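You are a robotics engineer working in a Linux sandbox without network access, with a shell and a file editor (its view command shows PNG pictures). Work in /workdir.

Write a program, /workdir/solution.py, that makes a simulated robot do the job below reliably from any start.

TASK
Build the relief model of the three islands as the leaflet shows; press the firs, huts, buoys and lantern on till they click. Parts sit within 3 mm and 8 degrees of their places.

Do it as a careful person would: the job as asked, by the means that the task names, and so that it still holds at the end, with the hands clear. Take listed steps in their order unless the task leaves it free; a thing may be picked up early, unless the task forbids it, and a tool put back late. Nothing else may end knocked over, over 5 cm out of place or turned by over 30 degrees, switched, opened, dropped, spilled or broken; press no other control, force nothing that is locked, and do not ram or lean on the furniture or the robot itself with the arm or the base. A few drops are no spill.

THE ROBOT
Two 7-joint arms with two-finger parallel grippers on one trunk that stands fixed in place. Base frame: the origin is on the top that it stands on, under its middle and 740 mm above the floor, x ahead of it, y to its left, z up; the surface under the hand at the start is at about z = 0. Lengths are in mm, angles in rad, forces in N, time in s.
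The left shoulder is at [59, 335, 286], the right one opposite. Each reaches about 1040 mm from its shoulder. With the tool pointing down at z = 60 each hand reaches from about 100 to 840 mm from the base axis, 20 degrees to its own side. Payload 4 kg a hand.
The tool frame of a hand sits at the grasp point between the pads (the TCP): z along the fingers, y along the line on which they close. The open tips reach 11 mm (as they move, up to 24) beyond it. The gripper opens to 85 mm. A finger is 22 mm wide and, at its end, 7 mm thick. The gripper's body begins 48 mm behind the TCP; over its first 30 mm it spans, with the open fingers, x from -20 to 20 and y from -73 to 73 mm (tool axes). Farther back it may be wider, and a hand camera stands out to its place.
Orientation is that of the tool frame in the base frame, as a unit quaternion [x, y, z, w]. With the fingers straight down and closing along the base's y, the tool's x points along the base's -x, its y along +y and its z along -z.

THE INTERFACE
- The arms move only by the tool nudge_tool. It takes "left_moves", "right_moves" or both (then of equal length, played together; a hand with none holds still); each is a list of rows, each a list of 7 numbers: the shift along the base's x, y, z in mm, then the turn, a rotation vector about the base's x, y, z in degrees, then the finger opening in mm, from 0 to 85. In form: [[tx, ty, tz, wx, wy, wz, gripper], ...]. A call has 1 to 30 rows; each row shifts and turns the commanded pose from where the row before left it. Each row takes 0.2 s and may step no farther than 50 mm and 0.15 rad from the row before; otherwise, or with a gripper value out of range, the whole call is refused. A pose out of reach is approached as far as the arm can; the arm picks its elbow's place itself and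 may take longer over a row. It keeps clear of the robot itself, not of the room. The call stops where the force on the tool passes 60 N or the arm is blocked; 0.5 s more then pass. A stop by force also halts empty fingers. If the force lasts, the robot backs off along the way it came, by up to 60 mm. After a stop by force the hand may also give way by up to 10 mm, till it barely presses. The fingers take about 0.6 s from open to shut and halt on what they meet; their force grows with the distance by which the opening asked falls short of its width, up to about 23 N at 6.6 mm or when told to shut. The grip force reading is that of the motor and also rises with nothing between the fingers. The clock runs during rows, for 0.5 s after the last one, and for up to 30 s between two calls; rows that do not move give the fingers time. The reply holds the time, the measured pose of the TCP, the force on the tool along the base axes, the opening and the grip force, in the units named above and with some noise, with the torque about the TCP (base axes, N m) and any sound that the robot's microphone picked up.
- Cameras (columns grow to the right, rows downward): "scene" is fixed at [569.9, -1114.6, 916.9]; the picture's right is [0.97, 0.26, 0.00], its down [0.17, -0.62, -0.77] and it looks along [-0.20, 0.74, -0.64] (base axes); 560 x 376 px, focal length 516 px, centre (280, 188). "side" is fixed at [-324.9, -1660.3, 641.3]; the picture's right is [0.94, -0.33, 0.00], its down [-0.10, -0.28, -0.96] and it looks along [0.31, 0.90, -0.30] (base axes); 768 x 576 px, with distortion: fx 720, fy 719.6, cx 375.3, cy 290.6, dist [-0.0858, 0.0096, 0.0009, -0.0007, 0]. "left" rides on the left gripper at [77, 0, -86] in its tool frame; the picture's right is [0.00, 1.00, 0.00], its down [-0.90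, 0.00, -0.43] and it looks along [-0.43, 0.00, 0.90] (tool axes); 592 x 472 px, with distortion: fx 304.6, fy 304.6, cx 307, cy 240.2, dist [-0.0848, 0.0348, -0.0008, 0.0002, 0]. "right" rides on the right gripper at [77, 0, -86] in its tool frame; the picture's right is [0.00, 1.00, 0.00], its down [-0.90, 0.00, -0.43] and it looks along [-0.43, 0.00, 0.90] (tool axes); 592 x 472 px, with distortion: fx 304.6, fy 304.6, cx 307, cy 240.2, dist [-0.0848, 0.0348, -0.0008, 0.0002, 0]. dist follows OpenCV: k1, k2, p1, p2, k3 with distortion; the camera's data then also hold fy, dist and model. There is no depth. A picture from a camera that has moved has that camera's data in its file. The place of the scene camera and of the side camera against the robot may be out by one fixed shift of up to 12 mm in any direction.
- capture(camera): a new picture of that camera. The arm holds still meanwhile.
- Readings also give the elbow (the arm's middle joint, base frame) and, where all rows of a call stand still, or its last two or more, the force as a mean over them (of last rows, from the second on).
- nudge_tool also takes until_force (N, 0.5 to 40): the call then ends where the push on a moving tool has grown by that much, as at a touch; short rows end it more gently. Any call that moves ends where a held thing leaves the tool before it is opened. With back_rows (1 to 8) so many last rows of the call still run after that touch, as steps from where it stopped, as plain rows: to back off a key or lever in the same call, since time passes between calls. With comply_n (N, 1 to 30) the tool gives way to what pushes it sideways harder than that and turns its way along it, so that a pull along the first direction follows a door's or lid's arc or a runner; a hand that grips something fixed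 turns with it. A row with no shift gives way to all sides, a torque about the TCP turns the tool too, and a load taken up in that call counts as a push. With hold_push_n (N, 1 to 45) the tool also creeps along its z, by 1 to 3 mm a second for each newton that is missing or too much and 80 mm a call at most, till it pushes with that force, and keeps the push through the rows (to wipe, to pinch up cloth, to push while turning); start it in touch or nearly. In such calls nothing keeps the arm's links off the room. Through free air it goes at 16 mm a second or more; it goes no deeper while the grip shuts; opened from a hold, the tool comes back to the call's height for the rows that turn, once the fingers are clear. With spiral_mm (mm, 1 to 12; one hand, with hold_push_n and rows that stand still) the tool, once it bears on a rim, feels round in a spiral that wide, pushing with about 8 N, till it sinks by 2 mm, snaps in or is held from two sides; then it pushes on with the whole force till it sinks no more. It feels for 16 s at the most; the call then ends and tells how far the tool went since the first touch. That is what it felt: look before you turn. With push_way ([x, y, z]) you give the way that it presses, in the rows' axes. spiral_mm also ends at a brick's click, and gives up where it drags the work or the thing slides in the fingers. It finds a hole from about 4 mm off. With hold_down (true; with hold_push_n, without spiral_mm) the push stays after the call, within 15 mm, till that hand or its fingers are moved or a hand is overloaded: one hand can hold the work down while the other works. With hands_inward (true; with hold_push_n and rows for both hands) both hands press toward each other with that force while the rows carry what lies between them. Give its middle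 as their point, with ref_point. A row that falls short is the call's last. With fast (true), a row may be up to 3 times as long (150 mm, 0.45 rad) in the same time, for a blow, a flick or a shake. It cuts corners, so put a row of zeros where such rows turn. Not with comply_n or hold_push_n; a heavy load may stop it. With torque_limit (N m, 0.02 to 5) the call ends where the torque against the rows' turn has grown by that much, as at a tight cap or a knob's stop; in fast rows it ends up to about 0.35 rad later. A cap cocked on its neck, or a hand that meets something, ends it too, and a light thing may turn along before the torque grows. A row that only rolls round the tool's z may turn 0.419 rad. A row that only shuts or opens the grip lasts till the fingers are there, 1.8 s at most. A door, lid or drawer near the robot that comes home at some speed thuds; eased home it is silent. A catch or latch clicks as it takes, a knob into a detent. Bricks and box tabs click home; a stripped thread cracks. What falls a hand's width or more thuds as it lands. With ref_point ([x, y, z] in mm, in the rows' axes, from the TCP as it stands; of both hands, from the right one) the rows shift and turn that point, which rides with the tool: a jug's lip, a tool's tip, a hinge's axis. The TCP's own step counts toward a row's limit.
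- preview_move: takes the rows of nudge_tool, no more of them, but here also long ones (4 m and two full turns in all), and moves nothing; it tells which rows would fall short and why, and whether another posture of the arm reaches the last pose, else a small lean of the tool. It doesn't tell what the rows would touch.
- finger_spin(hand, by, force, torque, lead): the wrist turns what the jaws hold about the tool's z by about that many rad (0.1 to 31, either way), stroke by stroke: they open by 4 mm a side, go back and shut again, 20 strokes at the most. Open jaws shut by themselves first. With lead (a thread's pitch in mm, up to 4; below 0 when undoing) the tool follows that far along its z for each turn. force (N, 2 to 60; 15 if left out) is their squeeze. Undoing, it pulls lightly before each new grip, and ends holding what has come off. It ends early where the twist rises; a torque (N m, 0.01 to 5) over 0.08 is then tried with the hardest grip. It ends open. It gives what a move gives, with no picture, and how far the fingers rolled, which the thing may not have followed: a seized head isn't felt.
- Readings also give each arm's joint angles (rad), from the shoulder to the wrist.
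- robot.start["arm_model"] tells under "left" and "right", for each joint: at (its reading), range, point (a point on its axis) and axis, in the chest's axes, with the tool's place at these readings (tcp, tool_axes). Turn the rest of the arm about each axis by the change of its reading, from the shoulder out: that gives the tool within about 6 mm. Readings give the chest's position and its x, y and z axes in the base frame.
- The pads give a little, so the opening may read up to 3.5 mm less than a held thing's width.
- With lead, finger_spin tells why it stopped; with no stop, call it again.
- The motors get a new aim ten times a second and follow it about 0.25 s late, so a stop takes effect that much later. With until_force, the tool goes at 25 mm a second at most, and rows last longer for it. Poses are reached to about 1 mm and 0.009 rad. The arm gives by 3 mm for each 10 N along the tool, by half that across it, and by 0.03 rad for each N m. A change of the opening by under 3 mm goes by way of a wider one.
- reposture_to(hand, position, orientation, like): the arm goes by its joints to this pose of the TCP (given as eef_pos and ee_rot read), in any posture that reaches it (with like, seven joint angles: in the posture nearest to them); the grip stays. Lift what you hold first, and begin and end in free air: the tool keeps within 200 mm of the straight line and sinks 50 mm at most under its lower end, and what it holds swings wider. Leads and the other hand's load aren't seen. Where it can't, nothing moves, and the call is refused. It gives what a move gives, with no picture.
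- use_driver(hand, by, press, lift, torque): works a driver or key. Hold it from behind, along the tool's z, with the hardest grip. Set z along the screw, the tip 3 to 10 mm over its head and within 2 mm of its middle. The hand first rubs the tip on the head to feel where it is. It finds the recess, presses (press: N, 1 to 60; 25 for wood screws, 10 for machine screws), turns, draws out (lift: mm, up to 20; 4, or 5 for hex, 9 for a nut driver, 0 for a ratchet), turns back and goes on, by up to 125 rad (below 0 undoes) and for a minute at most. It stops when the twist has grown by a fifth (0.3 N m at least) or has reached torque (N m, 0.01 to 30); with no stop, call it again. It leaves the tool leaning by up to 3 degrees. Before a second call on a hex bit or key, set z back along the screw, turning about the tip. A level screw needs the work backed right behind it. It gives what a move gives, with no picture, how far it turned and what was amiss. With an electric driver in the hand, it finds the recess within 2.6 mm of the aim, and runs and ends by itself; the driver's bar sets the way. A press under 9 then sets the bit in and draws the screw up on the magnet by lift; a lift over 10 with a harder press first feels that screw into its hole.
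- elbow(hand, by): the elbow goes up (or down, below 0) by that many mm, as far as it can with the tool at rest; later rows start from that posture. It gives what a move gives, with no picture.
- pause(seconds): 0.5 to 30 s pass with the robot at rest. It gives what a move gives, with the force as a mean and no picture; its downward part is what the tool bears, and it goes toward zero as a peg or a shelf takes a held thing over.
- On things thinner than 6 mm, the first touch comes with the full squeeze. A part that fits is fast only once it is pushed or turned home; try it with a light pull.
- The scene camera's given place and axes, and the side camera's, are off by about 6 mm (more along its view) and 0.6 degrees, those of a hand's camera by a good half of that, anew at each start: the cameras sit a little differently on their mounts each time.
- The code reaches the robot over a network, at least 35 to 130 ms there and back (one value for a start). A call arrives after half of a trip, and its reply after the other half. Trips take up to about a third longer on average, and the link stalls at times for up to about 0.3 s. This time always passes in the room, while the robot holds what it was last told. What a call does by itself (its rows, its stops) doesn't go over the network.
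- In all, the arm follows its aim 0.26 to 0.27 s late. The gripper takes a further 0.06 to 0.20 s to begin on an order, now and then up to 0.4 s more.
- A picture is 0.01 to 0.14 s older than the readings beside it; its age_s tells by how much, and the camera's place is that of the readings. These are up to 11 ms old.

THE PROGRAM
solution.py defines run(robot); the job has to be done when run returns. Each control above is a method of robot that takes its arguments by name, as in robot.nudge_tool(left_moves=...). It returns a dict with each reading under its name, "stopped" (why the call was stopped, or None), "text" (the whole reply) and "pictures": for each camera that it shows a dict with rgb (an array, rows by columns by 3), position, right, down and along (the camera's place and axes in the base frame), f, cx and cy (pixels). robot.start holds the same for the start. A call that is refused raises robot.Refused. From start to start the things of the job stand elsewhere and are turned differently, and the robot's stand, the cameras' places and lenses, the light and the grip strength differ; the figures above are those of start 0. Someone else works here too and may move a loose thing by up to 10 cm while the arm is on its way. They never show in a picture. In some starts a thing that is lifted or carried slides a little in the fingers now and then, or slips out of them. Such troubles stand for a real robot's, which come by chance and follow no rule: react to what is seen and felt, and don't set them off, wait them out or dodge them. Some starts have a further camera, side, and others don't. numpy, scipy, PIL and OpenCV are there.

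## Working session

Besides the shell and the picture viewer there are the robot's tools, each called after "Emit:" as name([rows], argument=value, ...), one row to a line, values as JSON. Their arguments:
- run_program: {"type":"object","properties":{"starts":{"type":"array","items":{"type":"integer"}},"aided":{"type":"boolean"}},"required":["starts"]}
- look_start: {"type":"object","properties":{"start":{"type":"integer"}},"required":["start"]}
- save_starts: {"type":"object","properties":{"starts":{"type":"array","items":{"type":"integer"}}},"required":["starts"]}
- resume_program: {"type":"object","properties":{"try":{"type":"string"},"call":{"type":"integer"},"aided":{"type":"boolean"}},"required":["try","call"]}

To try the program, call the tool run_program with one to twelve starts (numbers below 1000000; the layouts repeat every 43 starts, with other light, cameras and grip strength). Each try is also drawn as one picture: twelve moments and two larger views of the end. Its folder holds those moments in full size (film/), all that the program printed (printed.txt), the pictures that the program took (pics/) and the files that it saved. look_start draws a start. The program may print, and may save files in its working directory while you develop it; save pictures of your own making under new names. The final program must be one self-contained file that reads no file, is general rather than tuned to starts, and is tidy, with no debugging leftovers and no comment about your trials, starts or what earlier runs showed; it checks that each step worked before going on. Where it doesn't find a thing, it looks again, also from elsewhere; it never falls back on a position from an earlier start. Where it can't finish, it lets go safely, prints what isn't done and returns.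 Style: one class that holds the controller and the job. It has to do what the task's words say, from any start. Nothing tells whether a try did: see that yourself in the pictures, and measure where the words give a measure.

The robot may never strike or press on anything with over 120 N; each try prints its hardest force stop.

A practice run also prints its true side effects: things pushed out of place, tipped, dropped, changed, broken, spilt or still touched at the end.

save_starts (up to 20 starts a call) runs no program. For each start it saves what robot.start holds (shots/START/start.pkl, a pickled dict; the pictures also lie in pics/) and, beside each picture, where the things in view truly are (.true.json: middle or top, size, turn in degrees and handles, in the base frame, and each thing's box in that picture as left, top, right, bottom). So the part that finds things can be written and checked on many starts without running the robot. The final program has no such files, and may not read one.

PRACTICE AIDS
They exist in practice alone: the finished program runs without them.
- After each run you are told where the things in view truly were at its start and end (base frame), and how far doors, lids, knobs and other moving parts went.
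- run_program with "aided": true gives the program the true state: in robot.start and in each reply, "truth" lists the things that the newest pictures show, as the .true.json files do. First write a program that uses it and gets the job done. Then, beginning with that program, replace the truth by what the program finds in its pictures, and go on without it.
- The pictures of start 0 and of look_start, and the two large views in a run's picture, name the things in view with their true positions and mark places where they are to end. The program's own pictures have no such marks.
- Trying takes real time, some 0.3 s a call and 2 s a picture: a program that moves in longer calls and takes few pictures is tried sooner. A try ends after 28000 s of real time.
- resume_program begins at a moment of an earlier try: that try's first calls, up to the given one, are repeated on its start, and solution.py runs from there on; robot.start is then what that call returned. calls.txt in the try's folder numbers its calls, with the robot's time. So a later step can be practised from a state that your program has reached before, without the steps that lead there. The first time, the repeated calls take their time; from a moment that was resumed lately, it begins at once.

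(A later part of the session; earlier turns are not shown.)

```bash
cd /workdir; cat src/a_head.py src/b_kit.py src/e_arm.py
```

```text
"""Builds the relief model of the three islands, step by step as the leaflet shows.

Lengths are in mm and poses are 4 x 4 matrices. The functions at the top describe the kit, match
it to pictures and model the arms; the class ReliefBuilder controls the robot and does the job.
"""
from functools import lru_cache
from itertools import islice, product
from types import SimpleNamespace as Record

import cv2
import numpy as np
from scipy import ndimage
from scipy.spatial import ConvexHull, cKDTree
from scipy.spatial.transform import Rotation

UP = np.array([0.0, 0.0, 1.0])


# ---------------------------------------------------------------- poses

def frame(at=(0, 0, 0), yaw=0.0, turn=None):
    """The pose at a point, turned by yaw degrees about z or by the matrix turn."""
    pose = np.eye(4)
    pose[:3, :3] = spin((0, 0, np.radians(yaw))) if turn is None else turn
    pose[:3, 3] = at
    return pose


def spin(vector):
    return Rotation.from_rotvec(vector).as_matrix()


def spin_vector(turn):
    return Rotation.from_matrix(turn).as_rotvec()


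def apply(pose, points):
    return np.asarray(points, float) @ pose[:3, :3].T + pose[:3, 3]


def inverse(pose):
    return frame(-pose[:3, :3].T @ pose[:3, 3], turn=pose[:3, :3].T)


def twist(step):
    """The pose made of a shift (mm) and a rotation vector (degrees)."""
    return frame(step[:3], turn=spin(np.radians(step[3:])))


def shifted(pose, by):
    return frame(pose[:3, 3] + by, turn=pose[:3, :3])


def distance(pose, other):
    return np.linalg.norm(pose[:3, 3] - other[:3, 3])


def angle_between(pose, other):
    return np.degrees(np.linalg.norm(spin_vector(pose[:3, :3] @ other[:3, :3].T)))


def between(pose, goal, step=30.0):
    """Poses on the straight way to the goal, at most step and 6 degrees apart."""
    count = int(max(distance(goal, pose) / step, angle_between(goal, pose) / 6)) + 1
    shift, turn = (goal - pose)[:3, 3], spin_vector(goal[:3, :3] @ pose[:3, :3].T)
    return [frame(pose[:3, 3] + share * shift, turn=spin(share * turn) @ pose[:3, :3])
            for share in np.arange(1, count + 1) / count]


def tilt_of(pose):
    """The angle in degrees between the pose's z and the vertical."""
    return np.degrees(np.arccos(np.clip(pose[2, 2], -1, 1)))


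def heading_of(pose):
    return np.degrees(np.arctan2(pose[1, 0], pose[0, 0]))


def unit(vectors):
    return vectors / np.maximum(np.linalg.norm(vectors, axis=-1, keepdims=True), 1e-9)


def lattice(xs, ys, z):
    """Points at height z, in rows of equal y."""
    x, y = np.meshgrid(xs, ys)
    return np.stack([x, y, np.full(x.shape, float(z))], -1)


# ---------------------------------------------------------------- the kit

# Red, green and blue, in a picture that is balanced on the colour of the table.
COLOURS = {
    'any': (0, 0, 0), 'table': (200, 152, 95), 'sea': (112, 160, 170), 'shoal': (136, 175, 179),
    'surf': (175, 200, 193), 'beach': (230, 208, 165), 'rim': (25, 35, 38),
    'sand': (238, 213, 148), 'meadow': (162, 171, 66), 'forest': (80, 114, 55),
    'hilltop': (152, 103, 64), 'rock': (162, 144, 121), 'fir': (56, 82, 46), 'red': (172, 54, 36),
    'yellow': (200, 155, 40), 'white': (225, 203, 170), 'wood': (215, 165, 108),
    'thatch': (180, 128, 53), 'slate': (80, 71, 61), 'orange': (205, 116, 48),
    'purple': (118, 80, 114),
}
INK = {name: number for number, name in enumerate(COLOURS)}
PALETTE = np.array(list(COLOURS.values()), np.float32)
WARM_SHADE = np.array([0.13, -0.03, -0.2], np.float32)

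BOARD_SIZE = (280.0, 190.0)
BOARD_TOP = 18.0
LAYER_HEIGHT = 11.0
# Islands, buoys and boats on the board: x, y and heading of each; then x and height of its pegs.
SITES = {
    'long': ((-54.76, 44.23, 9.95), ((-18, 53), (18, 53), (64, 31))),
    'round': ((87.25, -13.29, 62.0), ((-12.5, 31), (12.5, 86))),
    'oval': ((-67.15, -50.02, -8.05), ((-20, 31), (20, 31))),
    'yellow buoy': ((117.95, -74.0, 0.0), ((0, 9),)),
    'red buoy': ((36.0, -17.9, 0.0), ((0, 9),)),
    'purple boat': ((101.03, 69.84, 172.0), ((-13, 11), (13, 11))),
    'orange boat': ((25.9, -66.21, 12.0), ((-13, 11), (13, 11))),
}
# The leaflet's order: the part, its site, its x on the site and the number of layers under it.
STEPS = (
    ('long sand', 'long', 0, 0), ('oval sand', 'oval', 0, 0), ('round sand', 'round', 0, 0),
    ('long meadow', 'long', 0, 1), ('oval meadow', 'oval', 0, 1), ('round meadow', 'round', 0, 1),
    ('round rock', 'round', 0, 2), ('long forest', 'long', 0, 2), ('long hilltop', 'long', 0, 3),
    ('tower', 'round', 12.5, 3), ('lantern', 'round', 12.5, 7),
    ('fir', 'long', 64, 2), ('fir', 'long', 18, 4), ('fir', 'long', -18, 4),
    ('hut', 'oval', 20, 2), ('hut', 'oval', -20, 2),
    ('yellow buoy', 'yellow buoy', 0, 0), ('red buoy', 'red buoy', 0, 0),
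    ('purple boat', 'purple boat', 0, 0), ('orange boat', 'orange boat', 0, 0),
)
CLICKING = ('lantern', 'fir', 'hut', 'yellow buoy', 'red buoy')
#OUTLINES
HULL = [(26.2, 0), (19.2, 4.7), (9, 8.9), (-9, 8.9), (-19.5, 7.2), (-19.5, -7.2), (-9, -8.9),
        (9, -8.9), (19.2, -4.7)]
# Turned parts: radius and height of each ring from the foot up, with the colour above that ring.
PROFILES = {
    'tower': ((13.1, 0, 'white'), (12, 11, 'red'), (11.3, 22.1, 'white'), (10.3, 33.3, 'red'),
              (9.6, 44.4, 'wood')),
    'lantern': ((9.3, 0, 'slate'), (9.3, 3.1, 'yellow'), (9.3, 13.4, 'slate'),
                (10.4, 13.4, 'slate'), (0.5, 21, 'slate')),
    'fir': ((10.5, 0, 'fir'), (10.4, 11.3, 'fir'), (8.2, 18, 'fir'), (8.6, 18, 'fir'),
            (5.2, 27, 'fir'), (5.6, 27, 'fir'), (0.4, 37.6, 'fir')),
    'hut': ((11.6, 0, 'white'), (11.6, 13.3, 'thatch'), (13.2, 13.3, 'thatch'),
            (0.5, 26.8, 'thatch')),
    'yellow buoy': ((8.1, 0, 'yellow'), (8, 12, 'yellow'), (2.75, 21, 'yellow'),
                    (2.75, 24.6, 'yellow')),
    'red buoy': ((8.1, 0, 'red'), (8, 12, 'red'), (2.75, 21, 'red'), (2.75, 24.6, 'red')),
}


def circle(radius, x=0.0, corners=20):
    angles = np.arange(corners) * 2 * np.pi / corners
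    return np.c_[x + radius * np.cos(angles), radius * np.sin(angles)]


def rectangle(length, width, x=0.0):
    return np.array([(-1, -1), (1, -1), (1, 1), (-1, 1)]) * (length / 2, width / 2) + (x, 0)


def subdivided(outline, spacing):
    """The same closed outline with no side longer than spacing."""
    outline = np.asarray(outline, float)
    return np.vstack([np.linspace(a, b, int(np.linalg.norm(b - a) // spacing) + 1, endpoint=False)
                      for a, b in zip(outline, np.roll(outline, -1, 0))])


def widened(outline, by):
    outline = np.asarray(outline, float)
    sides = unit(np.roll(outline, -1, 0) - outline)
    along = unit(sides + np.roll(sides, 1, 0))
    return outline + by * np.c_[along[:, 1], -along[:, 0]] / (along * sides).sum(1)[:, None]


def ring(outline, z):
    return np.c_[outline, np.full(len(outline), float(z))]


def loft(rings, colours, foot=None):
    """The faces, as (corners, colour, colour around), of a solid made of stacked rings."""
    faces = [(rings[0][::-1], foot or colours[0], None), (rings[-1], colours[-1], None)]
    for low, high, colour in zip(rings, rings[1:], colours):
        faces += [(np.array([low[j - 1], low[j], high[j], high[j - 1]]), colour, None)
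                  for j in range(len(low))]
    return faces


def prism(outline, low, high, side, top):
    return loft([ring(outline, low), ring(outline, high)], [side, top])


def holes(xs, radius, z, around, downward=False):
    return [(ring(circle(radius, x, 12), z)[::-1 if downward else 1], 'any', around) for x in xs]


def make_shape(pieces, spacing=3.0):
    """Turns lists of faces, later lists drawn over earlier ones, into a shape that can be matched.

    Besides the faces it holds samples of their edges, each with the faces on its two sides.
    """
    faces = [face for piece in pieces for face in piece]
    corners = [face[0] for face in faces]
    normals = unit(np.array([np.cross(c, np.roll(c, -1, 0)).sum(0) for c in corners]))
    sides = {(tuple(a.round(2)), tuple(b.round(2))): number for number, c in enumerate(corners)
             for a, b in zip(c, np.roll(c, -1, 0))}
    samples = []
    for (a, b), face in sides.items():
        other = sides.get((b, a), face)
        inner, outer = faces[face][1], faces[face][2] or faces[other][1]
        sharp = inner != outer or normals[face] @ normals[other] < 0.3
        crease = sharp and (len(corners[face]), face) >= (len(corners[other]), other)
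        a, b = np.array(a), np.array(b)
        count = int(np.linalg.norm(b - a) // spacing) + 1
        samples += [(a + (b - a) * (k + 0.5) / count, unit(b - a), face, other, INK[inner],
                     INK[outer], crease) for k in range(count)]
    names = ('points', 'tangents', 'face', 'other', 'inner', 'outer', 'crease')
    vertices = np.vstack(corners)
    return Record(
        vertices=vertices, starts=np.cumsum([0] + [len(c) for c in corners]), normals=normals,
        centres=np.array([c.mean(0) for c in corners]), inks=[INK[face[1]] for face in faces],
        ranks=np.array([rank for rank, piece in enumerate(pieces) for _ in piece]),
        edges=Record(**dict(zip(names, map(np.array, zip(*samples))))),
        low=vertices.min(0), high=vertices.max(0), middle=(vertices.min(0) + vertices.max(0)) / 2)


def skin(outline, low, high, spacing=4.0):
    """Points on the walls and the top of a prism, as an obstacle."""
    outline = np.asarray(outline, np.float32)
    inside = lattice(*(np.arange(a, b, spacing) for a, b in
                       zip(outline.min(0), outline.max(0))), high).reshape(-1, 3)
    inside = inside[[cv2.pointPolygonTest(outline, (x, y), False) > 0 for x, y, _ in inside]]
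    heights = np.linspace(high, low, int((high - low) // (2 * spacing)) + 2)
    return np.vstack([ring(subdivided(outline, spacing), z) for z in heights] + [inside])


def dots_on(shape, count=240):
    """Points spread evenly over the shape's faces, with the normal and the colour at each."""
    fans = [(face, shape.centres[face], a, b) for face, ink in enumerate(shape.inks) if ink
            for corners in [shape.vertices[shape.starts[face]:shape.starts[face + 1]]]
            for a, b in zip(corners, np.roll(corners, -1, 0))]
    faces, centres, firsts, seconds = map(np.array, zip(*fans))
    areas = np.cumsum(np.linalg.norm(np.cross(firsts - centres, seconds - centres), axis=1))
    numbers = np.arange(count) + 0.5
    chosen = np.searchsorted(areas, numbers / count * areas[-1])
    out, across = np.sqrt(numbers * 0.618 % 1)[:, None], (numbers * 0.755 % 1)[:, None]
    rim = across * firsts[chosen] + (1 - across) * seconds[chosen]
    return Record(points=out * rim + (1 - out) * centres[chosen],
                  normals=shape.normals[faces[chosen]], inks=np.array(shape.inks)[faces[chosen]])


def site_pose(site, x=0.0, z=0.0):
    """The pose on the board of a point of a site, z above the board's top."""
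    across, along, heading = SITES[site][0]
    return frame((across, along, BOARD_TOP + z), heading) @ frame((x, 0, 0))


def make_step(kind, site, x, layers):
    """A step: its part's seat on the board, and the x and height of the pegs as seen from there."""
    height = layers * LAYER_HEIGHT
    pegs = [(at - x, top - height) for at, top in SITES[site][1]
            if top > height and (kind not in PROFILES or at == x)]
    return Record(kind=kind, site=site, seat=site_pose(site, x, height), pegs=pegs,
                  entry=max(top for _, top in pegs), clicks=kind in CLICKING, done=False,
                  stuck=False, misses=0)


def make_part(kind):
    """The shape of a part, with its key colour, its outline and its skin."""
    if kind in PROFILES:
        profile = PROFILES[kind]
        rings = [ring(circle(radius), z) for radius, z, _ in profile]
        pieces = [loft(rings, [colour for _, _, colour in profile], foot='wood'),
                  holes([0], 3.5, 0, 'wood', downward=True)]
        if kind == 'tower':
            pieces.append(holes([0], 3.7, profile[-1][1], 'wood'))
        key = {'tower': 'red', 'lantern': 'slate'}.get(kind, profile[-1][2])
        outline = circle(max(row[0] for row in profile))
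        points = np.vstack(rings + [(low + high) / 2 for low, high in zip(rings, rings[1:])])
    elif kind in OUTLINES:
        site, key = kind.split()
        outline = np.array(OUTLINES[kind])
        xs = [x for x, _ in SITES[site][1] if x < outline[:, 0].max()]
        pieces = [prism(outline, 0, LAYER_HEIGHT, key, key),
                  holes(xs, 3.6, LAYER_HEIGHT, key) + holes(xs, 3.6, 0, key, downward=True)]
        points = skin(outline, 0, LAYER_HEIGHT)
    else:
        key, outline = kind.split()[0], np.array(HULL, float)
        cabin = rectangle(12.1, 10.7, -0.2)
        pieces = [prism(outline, 0, 12, key, key),
                  holes([-13, 13], 2.5, 12, key) + holes([-13, 13], 2.5, 0, key, downward=True),
                  prism(cabin, 12, 20, 'white', 'white')]
        points = np.vstack([skin(outline, 0, 12), skin(cabin, 12, 20)])
    shape = make_shape(pieces)
    shape.kind, shape.key, shape.turned = kind, key, kind in PROFILES
    shape.outline, shape.skin, shape.dots = outline, points, dots_on(shape)
    shape.size = np.linalg.norm(shape.high - shape.low)
    return shape


def make_board():
    """The shapes of the printed board and of its pegs."""
    outline = subdivided(rectangle(*BOARD_SIZE), 30)
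    pieces = [prism(outline, 0, BOARD_TOP, 'rim', 'sea'), [], []]
    pegs, points = [], []
    for site, (_, site_pegs) in SITES.items():
        place = site_pose(site)
        if site + ' sand' in OUTLINES:
            coast = OUTLINES[site + ' sand']
            pieces[1].append((apply(place, ring(widened(coast, 5.7), 0)), 'surf', 'shoal'))
            pieces[2].append((apply(place, ring(widened(coast, -0.6), 0)), 'beach', 'surf'))
        elif site in PROFILES:
            pieces[2].append((apply(place, ring(circle(8.6), 0)), site.split()[0], 'sea'))
        for x, height in site_pegs:
            around = apply(place, ring(circle(3.2, x, 6), 0))[:, :2]
            pegs.append(prism(around, BOARD_TOP, BOARD_TOP + height, 'wood', 'wood'))
            points.append(skin(around, BOARD_TOP, BOARD_TOP + height))
    board, pegs = make_shape(pieces, 5.0), make_shape(pegs, 100.0)
    board.skin, pegs.skin = skin(outline, 0, BOARD_TOP), np.vstack(points)
    return board, pegs


# ---------------------------------------------------------------- arm and gripper

PAD_HALF = 11.0
CARRY_POSTURE = np.array([0, 0.1, 0, 1.65, 0, 1.39, 0])
DOWNWARD = np.diag([-1.0, 1.0, -1.0])
CAMERA_IN_TOOL = frame((76.64, 0, -86.2), turn=spin((0, -0.4437, 0)) @ spin((0, 0, np.pi / 2)))


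def finger_tip(width):
    """How far the finger tips reach beyond the TCP at this opening."""
    return np.sqrt(57.15 ** 2 - (width / 2 - 5.4) ** 2) - 32.6


def slab(low, high, profile):
    return np.array([(x, y, z) for x in (low, high) for y, z in profile], float)


def gripper_solids(width):
    """The corners of convex solids that make up the half of the hand with y above 0."""
    half, tip = width / 2, finger_tip(width)
    swing = 0.588 - np.arcsin((half - 5.4) / 57.15)
    knuckle_y, knuckle_z = 30.6 + 31.8 * np.cos(swing), -83.1 + 31.8 * np.sin(swing)
    return [
        slab(-PAD_HALF, PAD_HALF, [(half, tip), (half + 7, tip), (half + 15, tip - 30),
                                   (half + 22, tip - 42), (half, tip - 42)]),
        slab(-19, 19, [(half + 2, tip - 39), (half + 12, tip - 39), (half + 30, tip - 46),
                       (knuckle_y + 7, knuckle_z + 2), (knuckle_y + 4, knuckle_z - 9), (8, -80)]),
        slab(-20, 20, [(0, -50), (30, -50), (45, -90), (0, -90)]),
        slab(-55, 40, [(0, -78), (25, -78), (42, -95), (42, -300), (0, -300)]),
        slab(40, 99, [(0, -77), (17, -77), (17, -125), (0, -125)]),
        slab(20, 77, [(0, -128), (48, -128), (48, -165), (0, -165)]),
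    ]


def make_hull(solids):
    """The corners and the bounding planes of convex solids and their mirror images in y."""
    planes = [np.unique(ConvexHull(corners).equations.round(4), axis=0) for corners in solids]
    count, corners = max(map(len, planes)), np.vstack(solids)
    return Record(planes=np.array([np.resize(rows, (count, 4)) for rows in planes], np.float32),
                  corners=np.vstack([corners, corners * (1, -1, 1)]))


@lru_cache(maxsize=None)
def gripper_hull(width, skip=0):
    """The hull of the hand at a whole number of mm of opening, without its first solids."""
    return make_hull(gripper_solids(width)[skip:])


def make_load(shape, pose, width):
    """A part that sits at this pose in the tool's frame."""
    corners = apply(pose, shape.vertices)
    return Record(kind=shape.kind, shape=shape, pose=pose, width=width,
                  hull=make_hull([np.vstack([corners, corners * (1, -1, 1)])]))


def gap_to(hull, pose, points, most=40.0):
    """The least distance from the points to the hull at the pose, if it is under most."""
    local = apply(inverse(pose), points)
    local = local[((local > hull.corners.min(0) - most)
                   & (local < hull.corners.max(0) + most)).all(1)]
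    local = np.c_[local, np.ones(len(local))].T.astype(np.float32)
    local[1] = np.abs(local[1])
    return float((hull.planes @ local).max(1).min(initial=most))


def lowest_point(hulls, pose):
    return min((hull.corners @ pose[2, :3]).min() for hull in hulls) + pose[2, 3]


def make_arm(model, chest):
    axes = unit(np.array(model['axis'], float))
    cross = np.array([np.cross(np.eye(3), axis) for axis in axes])
    turn = Rotation.from_matrix(np.array(model['tool_axes']).T).as_matrix()
    points, tcp = np.array(model['point']) + chest, np.array(model['tcp']) + chest
    margins = [(0.1, -0.1)] * 3 + [(0.2, -0.03)] + [(0.1, -0.1)] * 3
    return Record(zero=np.array(model['at']), limits=np.array(model['range']) + margins, axes=axes,
                  cross=cross, points=points, tool=frame(tcp, turn=turn),
                  base=points[0] * (1, 1, 0), shoulder=np.array([*points[0, :2], points[1, 2]]),
                  lengths=np.linalg.norm(np.diff([*points[1::2], tcp], axis=0), axis=1))


def forward(arm, joints):
    """For rows of joint angles: the tool's pose, and a point and the axis of each joint."""
    turns = np.atleast_2d(joints) - arm.zero
    pose = np.tile(np.eye(4), (len(turns), 1, 1))
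    points, axes = [], []
    for point, axis, cross, angle in zip(arm.points, arm.axes, arm.cross, turns.T):
        points.append(pose[:, :3, :3] @ point + pose[:, :3, 3])
        axes.append(pose[:, :3, :3] @ axis)
        link = np.tile(np.eye(4), (len(turns), 1, 1))
        link[:, :3, :3] += (np.sin(angle)[:, None, None] * cross
                            + (1 - np.cos(angle))[:, None, None] * (cross @ cross))
        link[:, :3, 3] = point - link[:, :3, :3] @ point
        pose = pose @ link
    return pose @ arm.tool, np.stack(points, 1), np.stack(axes, 1)


def tool_at(arm, posture):
    return forward(arm, posture)[0][0]


def may_reach(arm, pose, slack):
    """Whether the wrist, for this pose of the tool, is neither too near nor too far."""
    upper, fore, hand = arm.lengths
    far, near = np.sqrt(upper ** 2 + fore ** 2 + 2 * upper * fore * np.cos(arm.limits[3]))
    span = np.linalg.norm(pose[:3, 3] - hand * pose[:3, 2] - arm.shoulder)
    return near + slack < span < far - slack / 2


def solve_joints(arm, poses, start=None):
    """Joint angles, elbow up, for each of the tool poses, and whether they reach it."""
    poses = np.array(poses)
    joints = planar_guess(arm, poses) if start is None else np.atleast_2d(start)
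    low, high = arm.limits.T
    ease = np.array([1, 1, 0.6, 1, 0.8, 1, 1])
    for _ in range(25):
        joints = np.clip(joints, low, high)
        reached, points, axes = forward(arm, joints)
        error = np.c_[(poses[:, :3, 3] - reached[:, :3, 3]) / 300,
                      spin_vector(poses[:, :3, :3] @ reached[:, :3, :3].transpose(0, 2, 1))]
        solved = np.abs(error).max(1) < 1e-3
        if solved.all():
            break
        slope = np.concatenate([np.cross(axes, reached[:, None, :3, 3] - points) / 300, axes], 2)
        slope *= ease[:, None]
        normal = slope.transpose(0, 2, 1) @ slope + 1e-3 * np.eye(6)
        step = (slope @ np.linalg.solve(normal, error[..., None]))[..., 0] * ease
        joints = joints + step / np.maximum(np.abs(step).max(1, keepdims=True) / 0.4, 1)
    return joints, solved


def planar_guess(arm, poses):
    """Joint angles that keep the arm in the upright plane through its wrist."""
    upper, fore, hand = arm.lengths
    wrist = poses[:, :3, 3] - hand * poses[:, :3, 2] - arm.shoulder
    span, out = np.linalg.norm(wrist, axis=1), np.hypot(wrist[:, 0], wrist[:, 1])
    joints = np.zeros((len(poses), 7))
    joints[:, 0] = np.arctan2(wrist[:, 1], wrist[:, 0]) * np.sign(arm.axes[0, 2])
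    bend = (span ** 2 - upper ** 2 - fore ** 2) / (2 * upper * fore)
    joints[:, 3] = np.arccos(np.clip(bend, -1, 1))
    joints[:, 1] = np.arctan2(out, wrist[:, 2]) - np.arctan2(fore * np.sin(joints[:, 3]),
                                                             upper + fore * np.cos(joints[:, 3]))
    lean = np.arctan2((poses[:, :2, 2] * wrist[:, :2]).sum(1) / out, poses[:, 2, 2])
    joints[:, 5] = lean % (2 * np.pi) - joints[:, 1] - joints[:, 3]
    reached, _, axes = forward(arm, joints)
    have, want = reached[:, :3, 0], poses[:, :3, 0]
    joints[:, 6] = np.arctan2((np.cross(have, want) * axes[:, 6]).sum(1), (have * want).sum(1))
    return joints


def ways_between(arm, start, end):
    """Lists of postures that lead from one posture to another, the plain ways first."""
    def drawn_in(posture, share):
        return posture + share * (CARRY_POSTURE - posture) * (0, 1, 1, 1, 1, 1, 0)

    def lifted(posture, rise):
        joints, solved = solve_joints(arm, [shifted(tool_at(arm, posture), rise * UP)], posture)
        return joints[0] if solved[0] else drawn_in(posture, rise / 300)

    yield [start, end]
    for share in (0.2, 0.4):
        yield [start, drawn_in((start + end) / 2, share), end]
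    for share in (0.2, 0.5, 1):
        yield [start, drawn_in(start, share), drawn_in(end, share), end]
    for rise in (60, 130):
        first, last = lifted(start, rise), lifted(end, rise)
        yield [start, first, last, end]
        yield [start, first, drawn_in(first, 0.8), drawn_in(last, 0.8), last, end]
    random = np.random.default_rng(0)
    for _ in range(300):
        detour = start + random.random(7) * (end - start) + random.normal(0, 0.5, 7)
        yield [start, np.clip(detour, *arm.limits.T), end]


def arm_balls(arm, joints):
    """Centres along the arm's links, from its foot to its wrist; each stands for a ball."""
    tool, points, _ = forward(arm, joints)
    foot = points[:, 0] * (1, 1, 0)
    shoulder = foot + points[:, 1] * UP
    flange = tool[:, :3, 3] - 110 * tool[:, :3, 2]
    links = ((foot, shoulder, 8), (shoulder, points[:, 3], 9), (points[:, 3], points[:, 5], 7),
             (points[:, 5], flange, 5))
    return np.hstack([np.linspace(a, b, count + 1, axis=1)[:, 1:] for a, b, count in links])


def hide_fingers(view, tool, width):
    for corners in gripper_solids(width)[:3]:
        for side in (1, -1):
            pixels = project(view, apply(tool, corners * (1, side, 1)))
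            cv2.fillConvexPoly(view.hidden, cv2.convexHull(pixels.round().astype(np.int32)), 1)
```

```bash
cd /workdir; cat src/f_plan.py
```

```text
# ---------------------------------------------------------------- grasps and room

WIDE_OPEN = 85.0
TIP_GAP = 2.0
PITCHES = (0, 7, -7, 15, -15, 22, -22, 30, -30, 37, -37, 45, -45)
ROLLS = (0, 10, -10, 22, -22, 35, -35)
CELL = 5.0
TABLE = lattice(np.arange(-150, 850, CELL), np.arange(-1400, 1000, CELL), 0)
STANDS_FROM = 430.0
POST_FOOT = 52.0


def pinch(outline, x, heading):
    """Where pads at x that close across the heading meet an outline, and how far apart."""
    place = frame((x, 0, 0), heading)
    local = apply(inverse(place), ring(subdivided(outline, 1.0), 0))
    across = local[np.abs(local[:, 0]) < PAD_HALF, 1]
    return place @ frame((0, (across.max() + across.min()) / 2, 0)), np.ptp(across)


def make_grasps(shape):
    """The ways to hold an upright part, as poses of the tool in its frame, the best first."""
    if shape.turned:
        seats = [(np.eye(4), 2 * shape.high[0], 0.0)]
    else:
        seats, length = [], shape.high[0] - shape.low[0]
        for offset in (0, -6, 6, -12, 12, -18, 18, -26, 26):
            if abs(offset) < 0.28 * length:
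                place, width = min((pinch(shape.outline, shape.middle[0] + offset, heading)
                                    for heading in range(-16, 17, 2)), key=lambda seat: seat[1])
                seats += [(place @ frame(yaw=flip), width, abs(offset) / 12) for flip in (0, 180)]
    grasps = []
    for place, width, cost in seats:
        tip = finger_tip(width)
        pad = lattice(np.linspace(-PAD_HALF, PAD_HALF, 12), np.linspace(tip - 22, tip, 12), 0)
        for pitch in PITCHES:
            turn = spin((0, np.radians(pitch), 0)) @ DOWNWARD
            points = pad.reshape(-1, 3)[:, (0, 2, 1)] @ turn.T
            height = TIP_GAP - points[:, 2].min()
            touching = points[points[:, 2] + height < LAYER_HEIGHT]
            pose = place @ frame((-touching[:, 0].mean(), 0, height), turn=turn)
            if gap_to(gripper_hull(round(width), 2), pose, shape.skin) > 5:
                total = cost + abs(pitch) / 10
                grasps.append(Record(pose=pose, width=width, cost=total, outlook=total))
    return sorted(grasps, key=lambda grasp: grasp.cost)


def pad_seats(points, size):
    """Where pads that close along y hold a cloud of points firmly.

    Yields the TCP, the opening and how far the finger tips reach over the faces that they press.
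    """
    x, y, z = points.T
    for offset in np.arange(-8, 9) * max(size / 18, 2.5):
        inner, outer = np.abs(x - offset) < PAD_HALF - 2.5, np.abs(x - offset) < PAD_HALF + 1
        if not inner.any():
            continue
        depths = z[outer].min() + np.arange(0, 33, 1.5)
        above = z <= depths[:, None]
        high, widest = (np.where(above & strip, y, -1e3).max(1) for strip in (inner, outer))
        low, lowest = (np.where(above & strip, y, 1e3).min(1) for strip in (inner, outer))
        for tip in range(2, len(depths) - 1):
            width = widest[tip + 1] - lowest[tip + 1]
            reach = 1.5 * (high[:tip] - low[:tip] > width - 1.5).sum()
            if 3 <= reach <= 10.5 and 9 < width < WIDE_OPEN - 9:
                yield ((offset, (high[tip] + low[tip]) / 2, depths[tip] - finger_tip(width)),
                       width, reach)


def loose_grasps(shape, pose):
    """The ways to hold a part that lies anyhow, in order of how well they can set it upright."""
    middle = apply(pose, shape.middle)
    points = apply(pose, np.unique(shape.edges.points.round(1), axis=0)) - middle
    ahead = pose[:3, 2 if shape.turned or abs(pose[2, 0]) > 0.8 else 0]
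    grasps = []
    for heading, roll, pitch in product(range(0, 360, 15), ROLLS, [*range(-45, 61, 15), 70]):
        turn = Rotation.from_euler('ZXY', (np.degrees(np.arctan2(ahead[1], ahead[0])) + heading,
                                           roll, pitch), degrees=True).as_matrix() @ DOWNWARD
        across = np.abs(turn[:, 1] @ pose[:3, :3]).clip(0, 1)
        skew = np.degrees(np.arcsin(across[2]) if shape.turned else np.arccos(across.max()))
        if skew > (14 if shape.turned else 32):
            continue
        for tcp, width, reach in pad_seats(points @ turn, shape.size):
            tool = frame(middle + turn @ tcp, turn=turn)
            if lowest_point([gripper_hull(round(width + spare)) for spare in (0, 9)], tool) > 1.5:
                lever = np.linalg.norm((tool[:2, 3] + finger_tip(width) * turn[:2, 2] - middle[:2]))
                grasp = Record(pose=inverse(pose) @ tool, width=width)
                grasp.cost = (skew / 8 + abs(roll) / 12 + abs(pitch) / 30 + lever / 25
                              + max(9 - reach, 0) / 2.5)
                grasp.outlook = grasp.cost + min((cost for cost, _ in releases(shape, grasp)),
                                                 default=np.inf)
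                grasps.append(grasp)
    return [grasp for grasp in sorted(grasps, key=lambda grasp: grasp.outlook)
            if gap_to(gripper_hull(round(grasp.width), 1), grasp.pose, shape.skin) > 3]


def releases(shape, grasp):
    """Poses, with costs, in which a held part can be let go on the table, as upright as may be.

    Where the hand is in the way, the part leans or hangs a little and falls into place.
    """
    safe = 70 if shape.kind in OUTLINES else 20 if shape.turned else 35
    hulls = [gripper_hull(round(min(grasp.width + spare, WIDE_OPEN))) for spare in (0, 16)]
    x, y, z = unit(np.cross(UP, grasp.pose[:3, 2]) + (1e-6, 0, 0))
    cross = np.array([(0, -z, y), (z, 0, -x), (-y, x, 0)])
    for lean in range(0, int(min(185 - tilt_of(grasp.pose), 101)), 10):
        angle = np.radians(lean)
        turn = np.eye(3) + np.sin(angle) * cross + (1 - np.cos(angle)) * cross @ cross
        foot = shape.vertices[np.argmin(shape.vertices @ turn[2])]
        pose = frame(foot * (1, 1, 0) - turn @ foot, turn=turn)
        drop = max(1.5 - lowest_point(hulls, pose @ grasp.pose), 0)
        if drop < 8:
            slope = max(120 - lean - tilt_of(grasp.pose), 0) / 20
            yield lean / 12 + 5 * (lean > safe) + drop / 2 + slope, shifted(pose, drop * UP)


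def cheapest(*plans):
    return min(filter(None, plans), key=lambda plan: plan.cost, default=None)


def turned_copies(pose, count=24):
    return [pose @ frame(yaw=yaw) for yaw in np.arange(count) * 360 / count]


def look_poses(base, target, reach, slant):
    """Tool poses, with costs, whose camera sees the target from that far and past the fingers."""
    sight = CAMERA_IN_TOOL[:3, 3] + reach * unit(np.array([-slant, 0, 1]))
    across = np.cross(unit((target - base) * (1, 1, 0)), UP)
    for lean, yaw in product((0, 15, -15, 30, -30, 45), range(0, 360, 30)):
        turn = spin(across * np.radians(lean)) @ frame(yaw=yaw)[:3, :3] @ DOWNWARD
        yield abs(lean) / 10, frame(target - turn @ sight, turn=turn)


def bare_table(view, known):
    """The cells of the table that the view shows bare, or hidden only by the known pixels."""
    clean = ndimage.binary_opening(colour_mask(view, 'table') | known, np.ones((3, 3)))
    labels, _ = ndimage.label(clean)
    wide = (np.bincount(labels.ravel()) > 2500)[labels] & clean
    near = np.linalg.norm(TABLE - view.pose[:3, 3], axis=-1) < SIGHT
    return near & (sample(wide.view(np.uint8), project(view, TABLE), cv2.INTER_NEAREST) > 0)


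def at_cell(values, point):
    """The value for a point in a map of the table; 0 beyond the map."""
    cell = (point - TABLE[0, 0])[None, None, :2] / CELL
    return sample(values, cell, cv2.INTER_NEAREST)[0, 0]


def overlap(part, other):
    """Whether two sightings claim the same piece of the table."""
    if np.linalg.norm((part.middle - other.middle)[:2]) > 150:
        return False
    hulls = [cv2.convexHull(apply(each.pose, each.shape.vertices)[:, :2].astype(np.float32))
             for each in (part, other)]
    return cv2.intersectConvexConvex(*hulls)[0] > 0.25 * min(map(cv2.contourArea, hulls))


def unknown_things(free):
    """Points that cover whatever may stand where the table has not been seen bare.

    Small things are low. Large ones at the back are leaflet stands, which rise toward the wall.
    """
    taken = ndimage.binary_opening(~free, np.ones((2, 2)))
    rim = TABLE[taken & ~ndimage.binary_erosion(taken, iterations=6, border_value=1)]
    points = [rim + z * UP for z in (10, 20, 30)]
    large = ndimage.binary_opening(taken & (TABLE[..., 0] > STANDS_FROM), np.ones((15, 15)))
    rows = np.flatnonzero(large.any(1))
    fronts = np.full(len(free), np.inf)
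    fronts[rows] = TABLE[rows, large[rows].argmax(1), 0]
    for depth in range(0, 141, 10):
        spread = 2 * int((10 + 0.3 * depth) / CELL) + 1
        edge = ndimage.minimum_filter1d(fronts, spread) + depth
        for back in range(0, 160 - depth, 10):
            shows = ndimage.maximum_filter1d(edge, 5) > edge + back if back else np.isfinite(edge)
            points.append(ring(np.c_[edge + back, TABLE[:, 0, 1]][shows], 20 + 1.9 * depth))
    return np.vstack(points)


def column(at, radius, height):
    return np.vstack([ring(circle(radius) + at[:2], z) for z in np.arange(10, height, 15)])


# The foot of the camera's post between the arms, its crossbar and the post, which leans back.
TRUNK = np.vstack([column((0, 0), POST_FOOT, 60)] + [column((x, 0), 25, 135) for x in range(-90, 61, 30)]
                  + [ring(circle(22, -0.25 * (z - 130)), z) for z in range(130, 800, 20)])
```

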